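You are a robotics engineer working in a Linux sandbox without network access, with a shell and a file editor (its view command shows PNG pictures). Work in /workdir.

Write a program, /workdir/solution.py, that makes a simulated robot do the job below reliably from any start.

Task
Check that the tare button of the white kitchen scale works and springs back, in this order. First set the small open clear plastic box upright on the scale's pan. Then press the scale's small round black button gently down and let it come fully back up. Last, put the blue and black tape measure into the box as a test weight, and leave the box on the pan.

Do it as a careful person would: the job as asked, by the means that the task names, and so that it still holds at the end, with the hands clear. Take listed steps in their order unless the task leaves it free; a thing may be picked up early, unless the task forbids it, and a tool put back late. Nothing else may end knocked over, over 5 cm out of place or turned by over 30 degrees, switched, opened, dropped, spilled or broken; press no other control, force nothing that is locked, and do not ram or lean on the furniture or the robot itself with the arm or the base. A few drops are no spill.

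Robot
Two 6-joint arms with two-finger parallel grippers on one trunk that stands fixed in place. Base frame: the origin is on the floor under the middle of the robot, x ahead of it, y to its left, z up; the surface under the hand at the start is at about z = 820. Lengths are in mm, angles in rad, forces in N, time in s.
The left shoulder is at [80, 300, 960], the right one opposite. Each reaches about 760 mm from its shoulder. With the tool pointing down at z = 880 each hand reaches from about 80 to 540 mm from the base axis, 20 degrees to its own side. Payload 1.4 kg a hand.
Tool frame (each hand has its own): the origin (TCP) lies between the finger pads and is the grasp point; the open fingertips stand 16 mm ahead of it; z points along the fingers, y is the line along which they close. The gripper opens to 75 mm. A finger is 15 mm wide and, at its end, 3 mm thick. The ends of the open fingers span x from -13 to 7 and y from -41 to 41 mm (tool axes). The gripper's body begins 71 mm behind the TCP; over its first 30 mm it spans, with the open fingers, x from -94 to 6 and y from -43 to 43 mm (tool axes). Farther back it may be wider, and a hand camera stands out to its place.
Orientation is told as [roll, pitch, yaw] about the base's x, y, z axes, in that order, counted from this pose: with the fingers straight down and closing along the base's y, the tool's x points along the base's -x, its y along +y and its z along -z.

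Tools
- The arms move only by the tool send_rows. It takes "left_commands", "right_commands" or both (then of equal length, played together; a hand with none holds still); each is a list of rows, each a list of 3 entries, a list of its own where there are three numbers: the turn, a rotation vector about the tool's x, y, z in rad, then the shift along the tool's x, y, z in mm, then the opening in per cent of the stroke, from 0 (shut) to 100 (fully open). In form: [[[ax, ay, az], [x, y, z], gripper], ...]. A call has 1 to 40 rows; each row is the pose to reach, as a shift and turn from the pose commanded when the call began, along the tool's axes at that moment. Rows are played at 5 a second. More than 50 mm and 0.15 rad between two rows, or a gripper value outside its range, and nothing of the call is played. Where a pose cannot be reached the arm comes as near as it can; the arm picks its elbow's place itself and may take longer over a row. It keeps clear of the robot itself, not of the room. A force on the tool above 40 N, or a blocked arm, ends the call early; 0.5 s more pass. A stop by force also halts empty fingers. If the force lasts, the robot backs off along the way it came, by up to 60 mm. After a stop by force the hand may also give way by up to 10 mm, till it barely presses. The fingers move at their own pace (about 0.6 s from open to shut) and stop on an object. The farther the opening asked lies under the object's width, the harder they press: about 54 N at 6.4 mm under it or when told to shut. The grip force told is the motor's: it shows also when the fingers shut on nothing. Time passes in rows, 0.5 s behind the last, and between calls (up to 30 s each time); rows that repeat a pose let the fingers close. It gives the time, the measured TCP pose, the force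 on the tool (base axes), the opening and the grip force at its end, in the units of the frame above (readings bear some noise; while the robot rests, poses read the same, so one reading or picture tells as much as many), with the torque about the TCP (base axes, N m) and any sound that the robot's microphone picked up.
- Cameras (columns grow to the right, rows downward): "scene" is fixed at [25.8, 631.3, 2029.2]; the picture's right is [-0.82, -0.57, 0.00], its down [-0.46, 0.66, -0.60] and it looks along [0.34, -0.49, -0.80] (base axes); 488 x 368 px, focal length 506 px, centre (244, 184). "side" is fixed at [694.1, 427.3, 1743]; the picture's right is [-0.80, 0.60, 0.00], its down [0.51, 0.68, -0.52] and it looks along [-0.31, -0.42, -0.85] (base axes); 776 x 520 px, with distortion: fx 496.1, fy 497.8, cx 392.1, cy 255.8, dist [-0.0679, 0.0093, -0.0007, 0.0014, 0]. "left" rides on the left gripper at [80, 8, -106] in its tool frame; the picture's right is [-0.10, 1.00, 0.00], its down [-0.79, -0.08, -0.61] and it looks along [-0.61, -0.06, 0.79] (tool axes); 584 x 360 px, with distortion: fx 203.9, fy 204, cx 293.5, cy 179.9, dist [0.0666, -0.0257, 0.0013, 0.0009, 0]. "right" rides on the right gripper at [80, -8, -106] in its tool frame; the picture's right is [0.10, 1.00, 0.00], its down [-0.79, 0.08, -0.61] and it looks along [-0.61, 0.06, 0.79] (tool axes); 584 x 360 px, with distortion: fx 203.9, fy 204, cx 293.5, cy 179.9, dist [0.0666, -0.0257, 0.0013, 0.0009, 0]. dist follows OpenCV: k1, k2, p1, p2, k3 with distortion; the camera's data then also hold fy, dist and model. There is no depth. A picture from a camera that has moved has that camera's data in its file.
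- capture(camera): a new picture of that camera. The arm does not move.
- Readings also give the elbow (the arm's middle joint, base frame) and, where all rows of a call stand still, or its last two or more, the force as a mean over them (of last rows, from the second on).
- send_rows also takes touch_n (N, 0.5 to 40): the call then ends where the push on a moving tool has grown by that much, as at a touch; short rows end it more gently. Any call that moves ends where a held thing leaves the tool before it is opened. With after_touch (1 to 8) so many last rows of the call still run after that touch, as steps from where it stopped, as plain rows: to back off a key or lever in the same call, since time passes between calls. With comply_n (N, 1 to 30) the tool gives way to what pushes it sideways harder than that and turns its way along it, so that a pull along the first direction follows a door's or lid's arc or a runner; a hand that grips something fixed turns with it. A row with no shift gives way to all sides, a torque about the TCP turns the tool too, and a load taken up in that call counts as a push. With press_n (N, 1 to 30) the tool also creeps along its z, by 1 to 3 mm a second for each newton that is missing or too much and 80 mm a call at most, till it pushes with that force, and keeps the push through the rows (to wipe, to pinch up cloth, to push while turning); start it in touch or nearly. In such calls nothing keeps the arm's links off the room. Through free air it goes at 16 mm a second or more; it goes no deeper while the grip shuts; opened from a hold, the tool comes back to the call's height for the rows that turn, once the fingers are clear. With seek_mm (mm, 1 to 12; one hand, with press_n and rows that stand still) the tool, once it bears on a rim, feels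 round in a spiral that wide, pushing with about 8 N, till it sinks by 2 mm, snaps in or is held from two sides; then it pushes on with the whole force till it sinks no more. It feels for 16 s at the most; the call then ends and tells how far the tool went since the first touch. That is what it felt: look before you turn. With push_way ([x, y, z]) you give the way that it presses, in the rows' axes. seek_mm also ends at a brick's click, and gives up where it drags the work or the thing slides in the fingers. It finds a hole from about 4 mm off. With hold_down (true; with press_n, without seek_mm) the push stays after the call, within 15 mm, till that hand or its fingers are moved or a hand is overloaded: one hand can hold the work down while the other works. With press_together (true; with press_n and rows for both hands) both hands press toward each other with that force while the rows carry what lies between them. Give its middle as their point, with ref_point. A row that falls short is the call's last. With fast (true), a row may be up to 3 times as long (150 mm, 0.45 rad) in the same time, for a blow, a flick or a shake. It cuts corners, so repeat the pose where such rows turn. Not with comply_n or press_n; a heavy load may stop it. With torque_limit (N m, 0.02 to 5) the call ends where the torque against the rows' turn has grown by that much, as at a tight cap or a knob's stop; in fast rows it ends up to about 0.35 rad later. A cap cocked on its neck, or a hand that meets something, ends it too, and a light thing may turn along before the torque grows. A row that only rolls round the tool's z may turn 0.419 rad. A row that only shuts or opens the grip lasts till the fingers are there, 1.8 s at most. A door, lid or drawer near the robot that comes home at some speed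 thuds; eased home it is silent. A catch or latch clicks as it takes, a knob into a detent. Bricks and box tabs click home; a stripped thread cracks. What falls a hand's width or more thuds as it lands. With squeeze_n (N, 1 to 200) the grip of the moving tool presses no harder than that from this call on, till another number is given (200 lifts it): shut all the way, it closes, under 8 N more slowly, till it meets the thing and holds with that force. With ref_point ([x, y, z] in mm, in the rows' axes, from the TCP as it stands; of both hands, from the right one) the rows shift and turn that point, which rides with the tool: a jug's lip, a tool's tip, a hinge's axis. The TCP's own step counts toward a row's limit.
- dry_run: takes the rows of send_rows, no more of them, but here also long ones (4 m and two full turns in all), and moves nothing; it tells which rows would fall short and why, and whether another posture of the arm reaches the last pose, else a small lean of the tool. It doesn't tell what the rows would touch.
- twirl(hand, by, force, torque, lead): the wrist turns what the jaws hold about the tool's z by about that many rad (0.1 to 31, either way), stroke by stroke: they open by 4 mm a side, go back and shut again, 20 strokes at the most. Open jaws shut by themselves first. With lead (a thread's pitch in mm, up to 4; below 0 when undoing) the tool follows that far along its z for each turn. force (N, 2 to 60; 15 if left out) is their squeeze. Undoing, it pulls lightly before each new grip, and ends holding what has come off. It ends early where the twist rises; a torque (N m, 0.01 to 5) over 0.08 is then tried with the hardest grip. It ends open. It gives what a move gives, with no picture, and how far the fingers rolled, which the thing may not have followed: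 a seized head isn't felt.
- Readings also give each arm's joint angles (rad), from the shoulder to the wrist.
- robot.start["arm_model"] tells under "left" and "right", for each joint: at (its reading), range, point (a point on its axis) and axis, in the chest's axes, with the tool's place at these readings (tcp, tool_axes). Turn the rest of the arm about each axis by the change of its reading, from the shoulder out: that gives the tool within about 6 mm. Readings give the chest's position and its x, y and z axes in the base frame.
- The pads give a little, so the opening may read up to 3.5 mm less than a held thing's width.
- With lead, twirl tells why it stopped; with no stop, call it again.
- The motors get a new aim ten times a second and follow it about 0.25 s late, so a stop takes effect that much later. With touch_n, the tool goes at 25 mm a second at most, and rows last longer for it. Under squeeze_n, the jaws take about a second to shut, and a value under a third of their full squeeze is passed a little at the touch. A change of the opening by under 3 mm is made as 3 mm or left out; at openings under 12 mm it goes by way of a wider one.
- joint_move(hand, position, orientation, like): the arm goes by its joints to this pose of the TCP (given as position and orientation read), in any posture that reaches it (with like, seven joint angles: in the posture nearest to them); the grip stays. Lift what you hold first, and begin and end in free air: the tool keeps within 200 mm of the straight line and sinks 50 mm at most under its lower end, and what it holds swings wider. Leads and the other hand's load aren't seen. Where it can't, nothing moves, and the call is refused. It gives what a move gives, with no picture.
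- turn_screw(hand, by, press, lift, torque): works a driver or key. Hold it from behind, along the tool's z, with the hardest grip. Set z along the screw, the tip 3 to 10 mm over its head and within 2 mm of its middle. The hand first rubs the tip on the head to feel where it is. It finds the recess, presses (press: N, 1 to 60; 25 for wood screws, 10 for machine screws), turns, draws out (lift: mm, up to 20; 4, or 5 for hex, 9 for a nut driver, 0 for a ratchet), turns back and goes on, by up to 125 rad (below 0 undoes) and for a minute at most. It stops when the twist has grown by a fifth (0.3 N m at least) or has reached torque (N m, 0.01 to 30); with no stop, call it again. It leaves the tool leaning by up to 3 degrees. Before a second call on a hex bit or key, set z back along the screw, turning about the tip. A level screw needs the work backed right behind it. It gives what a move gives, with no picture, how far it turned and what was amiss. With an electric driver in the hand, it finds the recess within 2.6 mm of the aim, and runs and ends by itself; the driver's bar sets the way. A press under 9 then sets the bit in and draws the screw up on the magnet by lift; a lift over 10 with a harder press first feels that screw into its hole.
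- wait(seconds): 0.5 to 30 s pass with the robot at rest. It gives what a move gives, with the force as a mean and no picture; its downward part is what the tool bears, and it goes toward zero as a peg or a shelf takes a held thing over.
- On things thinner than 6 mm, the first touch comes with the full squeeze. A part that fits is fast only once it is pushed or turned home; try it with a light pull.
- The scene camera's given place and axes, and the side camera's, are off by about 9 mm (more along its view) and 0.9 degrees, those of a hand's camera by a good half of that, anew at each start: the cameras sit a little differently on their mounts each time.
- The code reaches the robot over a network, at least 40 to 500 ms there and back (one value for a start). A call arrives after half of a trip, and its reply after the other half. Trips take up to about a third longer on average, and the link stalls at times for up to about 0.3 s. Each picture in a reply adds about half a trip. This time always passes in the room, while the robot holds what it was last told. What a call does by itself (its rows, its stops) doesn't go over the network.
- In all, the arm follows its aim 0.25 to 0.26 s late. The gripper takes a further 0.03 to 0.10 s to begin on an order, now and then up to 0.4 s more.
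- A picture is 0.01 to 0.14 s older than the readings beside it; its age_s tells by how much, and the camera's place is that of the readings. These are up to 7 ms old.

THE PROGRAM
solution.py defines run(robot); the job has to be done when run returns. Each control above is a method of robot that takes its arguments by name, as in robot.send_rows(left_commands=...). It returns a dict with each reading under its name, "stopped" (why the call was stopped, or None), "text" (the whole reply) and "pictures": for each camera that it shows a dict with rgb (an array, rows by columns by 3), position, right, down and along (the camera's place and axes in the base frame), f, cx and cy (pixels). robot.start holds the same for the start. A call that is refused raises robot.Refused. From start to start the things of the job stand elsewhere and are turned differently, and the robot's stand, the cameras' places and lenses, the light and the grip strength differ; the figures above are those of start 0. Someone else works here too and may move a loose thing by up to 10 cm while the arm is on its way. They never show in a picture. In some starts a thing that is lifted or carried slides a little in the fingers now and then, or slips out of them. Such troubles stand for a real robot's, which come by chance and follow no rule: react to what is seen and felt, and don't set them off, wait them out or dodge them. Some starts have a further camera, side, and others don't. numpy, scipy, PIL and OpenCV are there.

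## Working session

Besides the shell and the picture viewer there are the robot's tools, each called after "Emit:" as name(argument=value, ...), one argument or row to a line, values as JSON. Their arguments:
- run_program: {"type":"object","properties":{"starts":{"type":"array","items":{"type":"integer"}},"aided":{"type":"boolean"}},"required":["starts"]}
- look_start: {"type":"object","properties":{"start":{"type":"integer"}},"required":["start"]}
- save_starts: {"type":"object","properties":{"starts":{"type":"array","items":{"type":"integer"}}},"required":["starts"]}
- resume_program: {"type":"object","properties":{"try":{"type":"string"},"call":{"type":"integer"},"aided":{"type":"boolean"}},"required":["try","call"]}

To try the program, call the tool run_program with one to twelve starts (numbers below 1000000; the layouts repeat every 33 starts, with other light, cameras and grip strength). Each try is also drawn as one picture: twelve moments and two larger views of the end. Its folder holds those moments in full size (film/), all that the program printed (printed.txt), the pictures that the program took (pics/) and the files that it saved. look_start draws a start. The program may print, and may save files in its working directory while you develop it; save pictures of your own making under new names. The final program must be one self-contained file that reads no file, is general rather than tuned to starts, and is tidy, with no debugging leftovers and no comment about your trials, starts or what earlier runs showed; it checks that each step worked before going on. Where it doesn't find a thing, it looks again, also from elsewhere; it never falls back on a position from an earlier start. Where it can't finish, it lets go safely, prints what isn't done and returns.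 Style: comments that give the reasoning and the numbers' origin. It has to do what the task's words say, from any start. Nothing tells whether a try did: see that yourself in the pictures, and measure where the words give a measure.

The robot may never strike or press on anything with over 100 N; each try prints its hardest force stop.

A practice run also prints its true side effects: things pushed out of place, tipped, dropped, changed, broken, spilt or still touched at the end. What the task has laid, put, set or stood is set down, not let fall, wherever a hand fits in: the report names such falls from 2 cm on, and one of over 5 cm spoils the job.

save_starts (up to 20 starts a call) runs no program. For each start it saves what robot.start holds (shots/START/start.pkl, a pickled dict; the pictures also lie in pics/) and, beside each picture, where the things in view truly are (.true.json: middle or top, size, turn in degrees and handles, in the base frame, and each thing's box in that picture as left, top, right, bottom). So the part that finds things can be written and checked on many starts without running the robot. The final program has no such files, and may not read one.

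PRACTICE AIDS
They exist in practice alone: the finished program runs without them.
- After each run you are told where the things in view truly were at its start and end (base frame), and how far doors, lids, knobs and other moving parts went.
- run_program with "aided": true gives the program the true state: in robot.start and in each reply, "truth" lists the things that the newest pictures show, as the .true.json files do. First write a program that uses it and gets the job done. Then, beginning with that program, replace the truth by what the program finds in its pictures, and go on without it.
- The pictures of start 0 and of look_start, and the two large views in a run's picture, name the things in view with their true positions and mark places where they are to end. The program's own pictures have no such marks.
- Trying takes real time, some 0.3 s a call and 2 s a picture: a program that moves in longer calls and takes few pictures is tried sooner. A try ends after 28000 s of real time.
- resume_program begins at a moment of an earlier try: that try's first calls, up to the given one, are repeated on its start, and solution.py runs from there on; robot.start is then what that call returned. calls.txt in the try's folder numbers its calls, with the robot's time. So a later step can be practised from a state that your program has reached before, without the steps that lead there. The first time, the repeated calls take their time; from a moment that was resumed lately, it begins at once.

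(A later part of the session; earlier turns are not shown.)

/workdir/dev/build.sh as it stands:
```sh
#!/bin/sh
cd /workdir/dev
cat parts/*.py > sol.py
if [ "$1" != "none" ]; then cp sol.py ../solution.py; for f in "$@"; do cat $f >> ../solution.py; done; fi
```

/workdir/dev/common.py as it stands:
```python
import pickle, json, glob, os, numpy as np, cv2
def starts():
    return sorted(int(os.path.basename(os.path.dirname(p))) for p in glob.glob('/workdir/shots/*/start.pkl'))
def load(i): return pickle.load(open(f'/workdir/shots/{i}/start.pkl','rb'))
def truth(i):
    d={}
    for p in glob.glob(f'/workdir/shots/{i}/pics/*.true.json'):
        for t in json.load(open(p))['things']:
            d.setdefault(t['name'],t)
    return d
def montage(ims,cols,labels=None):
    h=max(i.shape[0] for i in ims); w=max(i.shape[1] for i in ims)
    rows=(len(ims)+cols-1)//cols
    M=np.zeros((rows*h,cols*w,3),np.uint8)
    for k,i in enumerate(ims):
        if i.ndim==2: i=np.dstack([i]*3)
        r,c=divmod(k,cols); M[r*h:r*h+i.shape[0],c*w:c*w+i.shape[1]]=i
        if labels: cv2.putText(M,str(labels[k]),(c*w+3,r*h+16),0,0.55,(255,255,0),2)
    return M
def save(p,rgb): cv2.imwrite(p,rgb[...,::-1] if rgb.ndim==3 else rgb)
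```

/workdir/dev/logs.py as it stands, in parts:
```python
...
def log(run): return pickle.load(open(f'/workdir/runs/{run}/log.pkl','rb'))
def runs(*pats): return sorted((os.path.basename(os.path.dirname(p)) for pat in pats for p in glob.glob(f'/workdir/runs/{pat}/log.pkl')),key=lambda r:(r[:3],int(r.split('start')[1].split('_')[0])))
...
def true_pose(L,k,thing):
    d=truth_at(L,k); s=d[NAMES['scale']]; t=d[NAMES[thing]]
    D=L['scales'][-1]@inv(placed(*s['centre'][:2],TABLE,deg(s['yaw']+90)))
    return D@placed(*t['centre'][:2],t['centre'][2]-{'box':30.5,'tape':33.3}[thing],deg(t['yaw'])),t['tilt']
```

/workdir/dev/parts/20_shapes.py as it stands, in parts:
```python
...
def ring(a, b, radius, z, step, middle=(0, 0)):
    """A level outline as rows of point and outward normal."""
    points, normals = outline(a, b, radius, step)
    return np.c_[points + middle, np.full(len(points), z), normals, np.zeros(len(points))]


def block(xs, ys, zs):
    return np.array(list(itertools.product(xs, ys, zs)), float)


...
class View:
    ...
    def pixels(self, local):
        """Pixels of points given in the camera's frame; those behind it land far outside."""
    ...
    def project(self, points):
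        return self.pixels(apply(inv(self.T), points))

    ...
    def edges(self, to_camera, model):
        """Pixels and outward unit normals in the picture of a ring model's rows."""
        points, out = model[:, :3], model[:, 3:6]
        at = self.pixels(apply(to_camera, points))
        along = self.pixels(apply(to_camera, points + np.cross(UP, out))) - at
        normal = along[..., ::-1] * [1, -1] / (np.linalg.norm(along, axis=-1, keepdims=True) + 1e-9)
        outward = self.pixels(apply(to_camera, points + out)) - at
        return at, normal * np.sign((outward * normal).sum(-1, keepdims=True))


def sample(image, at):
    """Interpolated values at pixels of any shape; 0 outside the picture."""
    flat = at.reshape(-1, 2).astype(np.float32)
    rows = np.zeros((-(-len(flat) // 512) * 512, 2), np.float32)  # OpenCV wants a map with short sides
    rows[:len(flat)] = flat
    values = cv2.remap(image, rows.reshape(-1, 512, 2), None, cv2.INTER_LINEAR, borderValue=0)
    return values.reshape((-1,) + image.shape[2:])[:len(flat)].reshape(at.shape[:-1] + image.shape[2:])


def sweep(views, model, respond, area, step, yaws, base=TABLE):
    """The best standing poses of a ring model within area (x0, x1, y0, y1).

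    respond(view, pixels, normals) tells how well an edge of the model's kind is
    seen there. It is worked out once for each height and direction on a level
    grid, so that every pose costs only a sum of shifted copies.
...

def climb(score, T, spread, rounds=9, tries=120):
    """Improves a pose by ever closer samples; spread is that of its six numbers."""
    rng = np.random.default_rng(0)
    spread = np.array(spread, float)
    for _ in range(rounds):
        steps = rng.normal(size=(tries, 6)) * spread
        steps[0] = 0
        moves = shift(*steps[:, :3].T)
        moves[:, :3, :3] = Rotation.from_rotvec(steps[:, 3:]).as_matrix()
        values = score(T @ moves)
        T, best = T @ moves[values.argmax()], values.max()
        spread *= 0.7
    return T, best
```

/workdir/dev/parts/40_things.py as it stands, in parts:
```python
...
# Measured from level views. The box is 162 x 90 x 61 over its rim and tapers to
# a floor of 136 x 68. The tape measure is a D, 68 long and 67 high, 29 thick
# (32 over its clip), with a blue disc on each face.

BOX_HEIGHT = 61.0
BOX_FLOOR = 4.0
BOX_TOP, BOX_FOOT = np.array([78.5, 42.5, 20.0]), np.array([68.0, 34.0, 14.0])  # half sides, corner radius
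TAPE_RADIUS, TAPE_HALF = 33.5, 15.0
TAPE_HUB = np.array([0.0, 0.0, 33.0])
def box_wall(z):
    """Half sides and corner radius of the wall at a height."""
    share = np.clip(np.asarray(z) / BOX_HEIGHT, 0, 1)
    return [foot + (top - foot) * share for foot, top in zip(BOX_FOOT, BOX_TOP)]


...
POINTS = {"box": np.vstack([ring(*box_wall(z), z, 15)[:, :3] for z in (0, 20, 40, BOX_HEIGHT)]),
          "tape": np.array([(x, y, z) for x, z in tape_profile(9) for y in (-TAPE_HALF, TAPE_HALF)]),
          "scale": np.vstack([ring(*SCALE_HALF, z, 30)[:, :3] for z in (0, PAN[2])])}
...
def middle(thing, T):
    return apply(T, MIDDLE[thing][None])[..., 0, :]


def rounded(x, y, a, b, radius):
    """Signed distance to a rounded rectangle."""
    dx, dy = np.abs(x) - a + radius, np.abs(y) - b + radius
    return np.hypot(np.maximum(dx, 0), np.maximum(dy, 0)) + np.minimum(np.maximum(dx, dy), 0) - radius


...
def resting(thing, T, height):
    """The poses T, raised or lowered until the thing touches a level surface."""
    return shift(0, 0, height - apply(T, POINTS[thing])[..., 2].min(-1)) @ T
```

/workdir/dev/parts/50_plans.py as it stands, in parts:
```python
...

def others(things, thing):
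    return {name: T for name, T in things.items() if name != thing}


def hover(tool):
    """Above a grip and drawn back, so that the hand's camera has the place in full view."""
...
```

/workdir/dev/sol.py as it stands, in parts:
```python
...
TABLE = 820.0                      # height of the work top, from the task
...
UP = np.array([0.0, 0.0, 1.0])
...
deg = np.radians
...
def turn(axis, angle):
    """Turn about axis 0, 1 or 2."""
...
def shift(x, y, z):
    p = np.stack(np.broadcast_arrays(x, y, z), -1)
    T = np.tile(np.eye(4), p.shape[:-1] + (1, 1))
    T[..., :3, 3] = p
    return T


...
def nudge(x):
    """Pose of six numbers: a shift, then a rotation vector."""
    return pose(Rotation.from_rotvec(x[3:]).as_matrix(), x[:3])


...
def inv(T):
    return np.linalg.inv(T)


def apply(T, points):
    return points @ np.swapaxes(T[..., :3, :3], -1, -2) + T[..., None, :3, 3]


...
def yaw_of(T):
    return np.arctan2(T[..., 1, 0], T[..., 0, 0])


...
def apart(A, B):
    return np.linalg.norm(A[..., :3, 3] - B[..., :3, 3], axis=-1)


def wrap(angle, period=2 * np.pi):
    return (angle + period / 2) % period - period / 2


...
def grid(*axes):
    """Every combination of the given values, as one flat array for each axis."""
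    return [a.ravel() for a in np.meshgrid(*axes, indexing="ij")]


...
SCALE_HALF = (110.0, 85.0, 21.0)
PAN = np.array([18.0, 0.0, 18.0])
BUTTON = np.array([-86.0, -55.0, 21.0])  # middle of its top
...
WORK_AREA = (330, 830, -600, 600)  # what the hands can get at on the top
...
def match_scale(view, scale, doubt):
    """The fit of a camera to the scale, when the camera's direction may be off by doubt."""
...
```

```bash
cd /workdir/dev; cp -r parts parts_v1; python - <<'E'
import re
p='parts/20_shapes.py'; s=open(p).read()
# tubes
s=s.replace('''def block(xs, ys, zs):''','''def tubes(centres, along, radius, out, span):
    """Short pieces of a rounded edge, once for each side that can stand out in a picture.

    The surface is there within the angle span of the direction out.
    """
    out = out / np.linalg.norm(out, axis=-1, keepdims=True)
    columns = [*np.transpose(centres), *np.transpose(along), radius, *np.transpose(out), np.cos(span)]
    rows = np.column_stack(np.broadcast_arrays(*columns))
    return np.vstack([rows, rows * [1, 1, 1, -1, -1, -1, 1, 1, 1, 1, 1]])


def block(xs, ys, zs):''')
s=s.replace('''        return at, normal * np.sign((outward * normal).sum(-1, keepdims=True))
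''','''        return at, normal * np.sign((outward * normal).sum(-1, keepdims=True))

    def contour(self, T, model):
        """Pixels, outward normals and weights of the outline of a tube model at poses T."""
        to_camera = inv(self.T) @ T
        centre, along, radius, out, least = np.split(model, [3, 6, 7, 10], axis=1)
        across = np.cross(along, centre - inv(to_camera)[..., None, :3, 3])
        size = np.linalg.norm(across, axis=-1, keepdims=True) + 1e-9
        across /= size
        near = radius * np.linalg.norm(along, axis=-1, keepdims=True) / size  # radius over distance
        points = centre + across * radius / np.sqrt(np.maximum(1 - near ** 2, 0.3))
        at = self.pixels(apply(to_camera, points))
        run = 10 * (self.pixels(apply(to_camera, points + along / 10)) - at)
        length = np.linalg.norm(run, axis=-1) + 1e-9
        weight = np.clip(1 + 10 * ((across * out).sum(-1) - least[:, 0]), 0, 1) * np.sqrt(np.minimum(length, 30))
        return at, run[..., ::-1] * [1, -1] / length[..., None], weight / (weight.sum(-1, keepdims=True) + 1e-9)
''')
s=s[:s.index('def climb(')]+'''def climb(score, T, spread, rounds=10, tries=160):
    """The best pose near T, which is thought to be off by about spread in its six numbers.

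    Each round draws its tries like the best eighth of the round before, so the
    search follows the narrow valleys that a single picture leaves.
    """
    rng = np.random.default_rng(0)
    spread = np.array(spread, float)
    share = np.log((tries // 8 + 0.5) / np.arange(1, tries // 8 + 1))
    share /= share.sum()
    mean, best, scatter = np.zeros(6), np.zeros(6), 1.4 * np.eye(6)
    for _ in range(rounds):
        x = np.vstack([mean, best, rng.multivariate_normal(mean, scatter, tries)])
        moves = shift(*(x * spread)[:, :3].T)
        moves[:, :3, :3] = Rotation.from_rotvec((x * spread)[:, 3:]).as_matrix()
        elite = x[np.argsort(0.01 * (x ** 2 * (spread > 0)).sum(1) - score(T @ moves))[:len(share)]]
        scatter = 0.8 * ((elite - mean).T * share) @ (elite - mean) + 0.1 * scatter
        mean, best = share @ elite, elite[0]
    return T @ nudge(best * spread)


'''
open(p,'w').write(s)
p='parts/40_things.py'; s=open(p).read()
s=s.replace('''The tape measure is a D, 68 long and 67 high, 29 thick
# (32 over its clip), with a blue disc on each face.''','''The tape measure is a D, 69 long and 67 high, and 35
# thick over the blue disc on each face.''').replace("TAPE_RADIUS, TAPE_HALF = 33.5, 15.0","TAPE_RADIUS, TAPE_HALF = 34.0, 17.5")
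s=s.rstrip()+'''


def ground(points, things):
    """Height of what a thing would rest on at these points: the table, the scale or the box's floor."""
    x, y, _ = np.moveaxis(apply(inv(things["scale"]), points), -1, 0)
    height = np.where(rounded(x, y, *SCALE_HALF) < 0, TABLE + PAN[2], TABLE)
    if "box" in things:
        x, y, _ = np.moveaxis(apply(inv(things["box"]), points), -1, 0)
        height = np.where(rounded(x, y, *BOX_TOP) < 0, things["box"][2, 3] + BOX_FLOOR, height)
    return height


def landed(thing, T, things):
    """How a thing that is lowered at pose T comes to rest: level, or leaning on the scale's edge."""
    a, b = grid(*[deg(np.arange(-18, 19, 3))] * 2)
    at = shift(*middle(thing, T))
    poses = at @ turn(0, a) @ turn(1, b) @ inv(at) @ T
    points = apply(poses, POINTS[thing])
    rise = (ground(points, others(things, thing)) - points[..., 2]).max(-1)
    return shift(0, 0, rise.min()) @ poses[rise.argmin()]


def others(things, thing):
    return {name: T for name, T in things.items() if name != thing}


'''
open(p,'w').write(s)
p='parts/50_plans.py'; s=open(p).read()
s=s.replace('''def others(things, thing):
    return {name: T for name, T in things.items() if name != thing}


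''','')
open(p,'w').write(s)
E
cat > parts/45_seeing.py <<'E'
# ---------------------------------------------------------------- finding them
# Both are matched by their outlines. The clear box is brighter than the top and
# darker than the scale, so only the direction of its faint edges counts. The
# tape measure, black or blue, is darker in red than what lies behind it.

def box_outline():
    """The rim's bead, 5.6 thick, the rounded edge of the floor, and the walls' four corners."""
    rim, foot = ring(*BOX_TOP, BOX_HEIGHT - 2.8, 10), ring(*BOX_FOOT - 3, 3.5, 10)
    parts = [tubes(rim[:, :3], 10 * np.cross(UP, rim[:, 3:]), 2.8, rim[:, 3:], np.pi),
             tubes(foot[:, :3], 10 * np.cross(UP, foot[:, 3:]), 3.5, foot[:, 3:] - UP, deg(50))]
    z = np.linspace(7, 50, 6)
    a, b, radius = box_wall(z)
    for x, y in itertools.product((-1, 1), repeat=2):
        axis = np.c_[x * (a - radius), y * (b - radius), z]
        parts.append(tubes(axis, axis[1] - axis[0], radius + 0.5, np.array([x, y, -0.2]), deg(45)))
    return np.vstack(parts)


def tape_outline():
    """The edges of both faces, rounded by 5 mm, the round top, and the foot's two ends."""
    radius, across, rows = TAPE_RADIUS - 4.5, np.array([0.0, 1.0, 0.0]), []
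    for corner, side in ((radius, 1), (0.1, -1)):  # round above the hub, square below it
        edge = ring(radius, radius, corner, 0, 7)[:, [0, 2, 1, 3, 5, 4]]
        rows.append(edge[side * edge[:, 2] > 0])
    points, normals = np.split(np.vstack(rows), 2, axis=1)
    # The case is thinner at the foot's corners, away from the discs.
    half = TAPE_HALF - 5 - 0.2 * (np.linalg.norm(points, axis=1, keepdims=True) - radius)
    steps = (-10, -3.5, 3.5, 10)
    parts = [tubes(block([0], steps, TAPE_HUB[2:]), 7 * across, radius + 5, UP, deg(90))]
    for s in (-1, 1):
        parts += [tubes(TAPE_HUB + points + s * half * across, 7 * np.cross(across, normals), 5, normals + s * across, deg(45)),
                  tubes(block([s * radius], steps, [5]), 7 * across, 5, np.array([s, 0, -1]), deg(45))]
    return np.vstack(parts)


def lined_up(view, at, normal):
    """From about -1 to 1: whether the edges at these pixels lie square to the normals."""
    if "lines" not in view.cache:
        u, v = np.moveaxis(view.slope(1.3), -1, 0)
        tensor = cv2.GaussianBlur(np.dstack([u * u - v * v, 2 * u * v, u * u + v * v]), (0, 0), 1.0)
        grain = 3 * np.percentile(tensor[..., 2], 30, weights=None) + 0.05
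        grain = 3 * np.percentile(tensor[..., 2][view.free > 0], 30) + 0.05
        view.cache["lines"] = tensor[..., :2] * (view.free / (strength(tensor[..., 2]) + grain))[..., None]
    lines, u, v = sample(view.cache["lines"], at), normal[..., 0], normal[..., 1]
    return lines[..., 0] * (u * u - v * v) + lines[..., 1] * 2 * u * v


def dark_inside(view, at, normal):
    """From about -1 to 1: whether red rises along the normals, by some per cent a pixel or more."""
    if "red" not in view.cache:
        red = cv2.GaussianBlur(np.log(view.rgb[..., 0] + np.float32(15)), (0, 0), 2.0)
        slope = np.dstack([cv2.Sobel(red, -1, *d) / 8 * view.free for d in ((1, 0), (0, 1))])
        view.cache["red"] = slope / np.sqrt(strength((slope ** 2).sum(-1)) + 0.02 ** 2)[..., None]
    across = (sample(view.cache["red"], at) * normal).sum(-1)
    return across * np.abs(across)


def strength(energy):
    """What an edge is measured against: mostly itself, but its surroundings too, so that its crest stands out."""
    return 0.7 * energy + 0.3 * cv2.GaussianBlur(energy, (0, 0), 4.0)


LOOKS = {"box": (box_outline(), lined_up), "tape": (tape_outline(), dark_inside)}
CHANCE = 0.25  # the match that clutter reaches now and then


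def agreement(thing, views, T):
    """The mean match of the outline at poses T, up to 1; drawn toward chance where little of it is in view."""
    model, respond = LOOKS[thing]
    match = shown = 0
    for view in views:
        at, normal, weight = view.contour(T, model)
        match += (respond(view, at, normal) * weight).sum(-1)
        shown += (sample(view.free, at) * weight).sum(-1)
    return (match + 0.4 * CHANCE) / (shown + 0.4)


def refine(thing, views, T, spread, pivot=None):
    """The best pose near T. spread is that of the six numbers of the pivot, by default level at the thing's middle."""
    pivot = shift(*middle(thing, T)) if pivot is None else pivot
    rest = inv(pivot) @ T
    return climb(lambda P: agreement(thing, views, P @ rest), pivot, spread) @ rest


BOX_RINGS = np.vstack([ring(*BOX_TOP + 1.5, BOX_HEIGHT - 2.5, 7), ring(*BOX_FOOT + 1.5, 2, 11)])


def box_guesses(views, area, things):
    def respond(view, at, normal):
        return lined_up(view, at, normal) - 0.4 * sample(view.free, at)

    return [T for base in (TABLE, TABLE + PAN[2])
            for T in sweep(views, BOX_RINGS, respond, area, 4, deg(np.arange(0, 180, 5)), base)[:3]]


def tape_colours(view):
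    """For each pixel: dark in red, blue, and in view."""
    if "colours" not in view.cache:
        rgb = cv2.GaussianBlur(view.rgb.astype(np.float32), (0, 0), 0.8)
        # The top around the scale gives the picture's brightness and colour cast.
        at = view.project(block(np.arange(460, 760, 10), np.arange(-450, 450, 10), [TABLE]))
        top = sample(rgb, at)[sample(view.free, at) > 0.99]
        red, _, blue = np.moveaxis(rgb / (np.median(top if len(top) > 20 else rgb.reshape(-1, 3), axis=0) + 1), -1, 0)
        tint = np.clip(((blue - red) / (blue + red + 0.15) - 0.08) / 0.15, 0, 1)
        dark = np.maximum(np.clip((0.85 - red) / 0.25, 0, 1), tint)
        view.cache["colours"] = np.dstack([dark, tint, np.ones_like(dark)]) * view.free[..., None]
    return view.cache["colours"]


LYING = turn(0, np.pi / 2) @ shift(*-TAPE_HUB)
TAPE_STANCES = resting("tape", np.concatenate([turn(2, deg(np.arange(0, 180, 15))),
                                               turn(2, deg(np.arange(0, 360, 30))) @ LYING]), 0)


def tape_guesses(views, area, things):
    """The best stance, standing and lying, at places that are dark, with some blue, and light all round."""
    x, y = grid(np.arange(area[0], area[1], 5.0), np.arange(area[2], area[3], 5.0))
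    base = ground(np.c_[x, y, 0 * x], others(things, "tape"))
    circle = ring(1, 1, 1, 0, 0.75)[:, :3]
    rank = shown = 0
    for view in views:
        hubs = apply(inv(view.T), np.c_[x, y, base + 26])
        core, round_it = (sample(tape_colours(view), view.pixels(hubs[:, None] + radius * circle)) for radius in (15, 55))
        rank = rank + (core[..., 0].mean(1) + 0.3 * core[..., 1].max(1) - 0.8 * core[..., 1].mean(1) ** 2
                       - round_it[..., 0].sum(1) / (round_it[..., 2].sum(1) + 0.1)) * core[..., 2].mean(1)
        shown = shown + core[..., 2].mean(1)
    rank = rank / (shown + 0.5)
    found = []
    for _ in range(4):
        k = rank.argmax()
        near = np.hypot(x - x[k], y - y[k])
        for stances in np.split(TAPE_STANCES, 2):
            poses = (shift(x[near < 18], y[near < 18], base[near < 18])[:, None] @ stances).reshape(-1, 4, 4)
            found.append(poses[agreement("tape", views, poses).argmax()])
        rank[near < 30] = -np.inf
    return found


GUESSES = {"box": box_guesses, "tape": tape_guesses}


def locate(thing, views, area, things):
    """Poses of a thing that rests within area (x0, x1, y0, y1), the best match first."""
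    guesses = [landed(thing, T, things) for T in GUESSES[thing](views, area, things)]
    found = []
    for T in sorted(guesses, key=lambda T: -agreement(thing, views, T))[:4]:
        level = abs(T[2, :3]).max() > 0.9999
        found.append(refine(thing, views, T, [5, 5, 0, 0, 0, 0.1] if level else [7, 7, 4, 0.07, 0.07, 0.1]))
    return sorted(found, key=lambda T: -agreement(thing, views, T))


def around(T, reach):
    return T[0, 3] - reach, T[0, 3] + reach, T[1, 3] - reach, T[1, 3] + reach


E
sed -i '/weights=None/d' parts/45_seeing.py; ./build.sh none
cat > e2.py <<'E'
from logs import *
def err(T,G,th): return np.r_[middle(th,T)-middle(th,G),np.degrees(wrap(yaw_of(T)-yaw_of(G),np.pi))]
if __name__=='__main__':
  for r in runs(*sys.argv[1:]):
    L=log(r); ids=[k for k,v in enumerate(L['views']) if 'calibrate' in v['stack']]; V=[view(L,k) for k in ids]; s=r[4:]
    for th in('box','tape'):
      G,_=true_pose(L,ids[-1],th)
      t0=time.time(); F=locate(th,V,WORK_AREA,{'scale':L['scales'][-1]}); o=[T for T in F if np.linalg.norm(middle(th,T)-middle(th,G))>40]
      s+=f" | {th} {err(F[0],G,th).round()} {agreement(th,V,F[0]):.2f}/{agreement(th,V,o[0]) if o else 0:.2f} {time.time()-t0:.0f}s"
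    print(s)
E
export OMP_NUM_THREADS=1; time (python e2.py '006*' > o1 & python e2.py '007*' > o2; wait; cat o1 o2)
```

```text
start3 | box [ 0. -1.  0.  1.] 0.71/0.28 8s | tape [-1.  1.  0.  0.] 0.99/0.56 5s
start4 | box [ 1. -2.  0.  0.] 0.69/0.32 8s | tape [ 0. -0.  0.  1.] 1.01/0.00 5s
start5 | box [ 1. -3.  0.  1.] 0.77/0.27 8s | tape [ 0.  0.  0. -1.] 1.05/0.66 5s
start6 | box [ 1. -3.  0. -0.] 0.75/0.32 8s | tape [ 1.  1.  0. -3.] 1.08/0.00 5s
start7 | box [ 1. -2.  0. -0.] 0.73/0.26 8s | tape [ 0. -0.  0. -0.] 1.05/0.00 5s
start8 | box [ 2. -4.  0.  0.] 0.73/0.32 9s | tape [0. 2. 0. 2.] 0.99/0.70 5s
start9 | box [ 0. -2.  0. -1.] 0.70/0.43 9s | tape [0. 1. 0. 1.] 0.99/0.69 5s
start10 | box [ 1. -3.  0. -0.] 0.72/0.36 9s | tape [ 1.  0.  0. -1.] 1.07/0.00 5s
start11 | box [ 1. -3.  0. -1.] 0.70/0.44 9s | tape [-0. -0.  0. -1.] 0.82/0.56 5s
start12 | box [ 1. -1.  0. -0.] 0.72/0.25 9s | tape [1. 2. 0. 1.] 1.06/0.00 5s
start13 | box [-0. -2.  0. -2.] 0.63/0.29 9s | tape [-0.  3.  0.  1.] 0.99/0.00 5s
start14 | box [ 2. -2.  0.  0.] 0.72/0.31 9s | tape [ 0. -0.  0. -0.] 0.97/0.73 5s
start15 | box [ 0. -4.  0.  1.] 0.76/0.00 8s | tape [-1. -1.  0.  1.] 1.02/0.68 5s
start17 | box [ 2. -3.  0. -1.] 0.67/0.24 8s | tape [-1.  0.  0.  0.] 1.02/0.69 5s
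start18 | box [ 1. -3.  0.  1.] 0.74/0.46 8s | tape [-0.  2.  0.  1.] 1.00/0.70 5s
start19 | box [ 2. -2.  0. -1.] 0.71/0.30 8s | tape [-0.  0.  0. -3.] 1.01/0.74 5s
start20 | box [ 1. -3.  0.  1.] 0.69/0.23 9s | tape [-1. -1.  0. -1.] 0.94/0.71 5s
start21 | box [ 0. -1.  0. -1.] 0.64/0.40 9s | tape [-1.  1.  0.  1.] 0.99/0.73 5s
start22 | box [ 0. -2.  0.  0.] 0.65/0.27 9s | tape [-1. -0.  0.  0.] 0.97/0.68 5s
start23 | box [ 2. -2.  0.  0.] 0.71/0.28 9s | tape [-1. -0.  0. 11.] 0.80/0.00 5s
start24 | box [ 1. -1.  0. -0.] 0.75/0.00 9s | tape [-0.  2.  0.  3.] 0.86/0.60 5s
start25 | box [ 0. -3.  0.  1.] 0.73/0.31 9s | tape [-2.  0.  0.  0.] 1.01/0.75 5s
start26 | box [ 1. -3.  0.  2.] 0.79/0.29 9s | tape [ 0. -1.  0. -7.] 0.95/0.00 5s
start27 | box [ 1. -3.  0.  0.] 0.73/0.00 10s | tape [-1. -1.  0. -2.] 0.95/0.64 5s
real	2m47.749s
user	5m30.187s
sys	0m0.593s
```

```bash
cd /workdir/dev; cat > e6.py <<'E'
from e2 import *
import collections
SP=[4,4,2.5,.012,.012,.05]
def rival(thing,views,T):
    x,y=grid(*[np.arange(-104,105,4.)]*2); far=(np.hypot(x,y)>20)&(np.hypot(x,y)<110); x,y=x[far],y[far]
    P=shift(x,y,0)@T; s=agreement(thing,views,P); out=[]
    for _ in range(3):
        k=s.argmax(); out.append(refine(thing,views,P[k],SP)); s[np.hypot(x-x[k],y-y[k])<15]=-9
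    return out
C=pickle.load(open('close.pkl','rb')); rng=np.random.default_rng(2); R=collections.defaultdict(list); th=sys.argv[1]
for c in C:
    if c['th']!=th or c['kind'] not in('hover','48','grasp','under'): continue
    G,vs=c['G'],c['vs']; row=[]
    for d in(2,rng.uniform(30,90)):
        a=rng.uniform(0,6.3); E=shift(d*np.cos(a),d*np.sin(a),0)@G; N=refine(th,vs,E,SP)
        riv=[agreement(th,vs,T) for T in rival(th,vs,E) if apart(T,N)>15]
        row+=[agreement(th,vs,N),max(riv,default=0)]
    R[c['kind']].append(row)
np.set_printoptions(precision=2)
for k,r in R.items():
    r=np.array(r); print(th,k,'\n  stay: score',np.sort(r[:,0])[:5],'rival-score',np.sort(r[:,1]-r[:,0])[-5:],'\n  moved: score',np.sort(r[:,2])[-5:],'rival-score',np.sort(r[:,3]-r[:,2])[:5])
E
export OMP_NUM_THREADS=1; time (python e6.py box > o1 & python e6.py tape > o2; wait; cat o1 o2)
```

```text
box hover 
  stay: score [0.44 0.5  0.51 0.51 0.53] rival-score [-0.08 -0.08 -0.06 -0.06  0.03] 
  moved: score [0.28 0.3  0.34 0.4  0.42] rival-score [0.09 0.21 0.24 0.26 0.27]
box 48 
  stay: score [0.37 0.44 0.47 0.48 0.5 ] rival-score [-0.02 -0.01  0.01  0.02  0.14] 
  moved: score [0.33 0.35 0.35 0.44 0.46] rival-score [0.06 0.1  0.14 0.17 0.22]
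box grasp 
  stay: score [0.36 0.39 0.42 0.43 0.45] rival-score [-0.03  0.01  0.01  0.02  0.04] 
  moved: score [0.34 0.35 0.35 0.39 0.56] rival-score [0.01 0.09 0.13 0.13 0.14]
box under 
  stay: score [0.42 0.43 0.43 0.44 0.45] rival-score [0.   0.   0.   0.01 0.01] 
  moved: score [0.29 0.31 0.32 0.35 0.41] rival-score [0.07 0.15 0.18 0.19 0.2 ]
tape hover 
  stay: score [0.61 0.7  0.72 0.72 0.73] rival-score [-0.1  -0.09 -0.09 -0.08 -0.05] 
  moved: score [0.35 0.41 0.41 0.44 0.46] rival-score [0.2  0.33 0.37 0.39 0.4 ]
tape 48 
  stay: score [0.51 0.53 0.57 0.6  0.6 ] rival-score [-0.14 -0.14 -0.12 -0.12 -0.1 ] 
  moved: score [0.24 0.24 0.3  0.32 0.44] rival-score [0.21 0.32 0.32 0.39 0.39]
tape grasp 
  stay: score [0.46 0.58 0.6  0.64 0.66] rival-score [-0.15 -0.12 -0.06  0.12  0.21] 
  moved: score [0.21 0.22 0.31 0.31 0.39] rival-score [0.31 0.34 0.36 0.38 0.48]
real	1m12.208s
user	1m42.994s
sys	0m8.217s
```

```bash
cd /workdir/dev; cat > v5.py <<'E'
from logs import *
ims=[];lab=[];n=0
for r in runs('006*','007*')[::2]:
    L=log(r); ks=[k for k,v in enumerate(L['views']) if 'press' in v['stack'][:4]]
    if not ks: continue
    for k in (ks[0],ks[-1]):
        v=view(L,k); S=L['scales'][-1]; t0=time.time(); fit=match_scale(v,S,deg(3))
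        if fit: d=apply(inv(S)@v.T@inv(fit[0]),BUTTON[None])[0]-BUTTON; cam=fit[0]
        else: d=None; cam=inv(S)@v.T
        print(r[9:],k,d,fit and round(fit[2],2),end=' | ')
        x,y=np.meshgrid(np.arange(14,-14,-.25),np.arange(34,-34,-.25),indexing='ij')
        ims.append(sample(v.rgb,v.pixels(apply(inv(cam),np.dstack([x-86,y,0*x+18]))))); lab.append(r[9:])
    print()
save('m0.png',montage(ims,4,lab))
E
python v5.py
```

```text
3 30 [-2.9  1.8  1.2] 0.86 | 3 52 [-2.6  2.1  1.5] 0.84 | 
5 29 [-0.7 -0.8  2.1] 0.88 | 5 48 [-0.6 -1.   3.1] 0.9 | 
7 29 [-1.   0.3 -0.3] 0.75 | 7 43 [-0.5  0.1  0.4] 0.79 | 
9 29 [-1.6  1.5  1. ] 0.83 | 9 54 [-1.8  1.5  0.9] 0.8 | 
11 29 [ 0.4 -1.4  1.4] 0.86 | 11 46 [ 1.2 -0.6  1.8] 0.87 | 
13 30 [-1.2 -0.7  0.9] 0.76 | 13 48 [-1.1 -0.1  1.2] 0.78 | 
18 29 [-1.   1.   0.2] 0.79 | 18 48 [-1.6  0.7  1. ] 0.79 | 
20 29 [-0.5 -0.1  1.8] 0.86 | 20 46 [-1.4 -1.1  2.4] 0.88 | 
22 29 [-1.5  1.4  0.3] 0.77 | 22 47 [-0.5 -0.4  1.4] 0.79 | 
24 29 [-1.4 -1.9  2.8] 0.88 | 24 41 [-0.5 -1.   3.7] 0.85 | 
```

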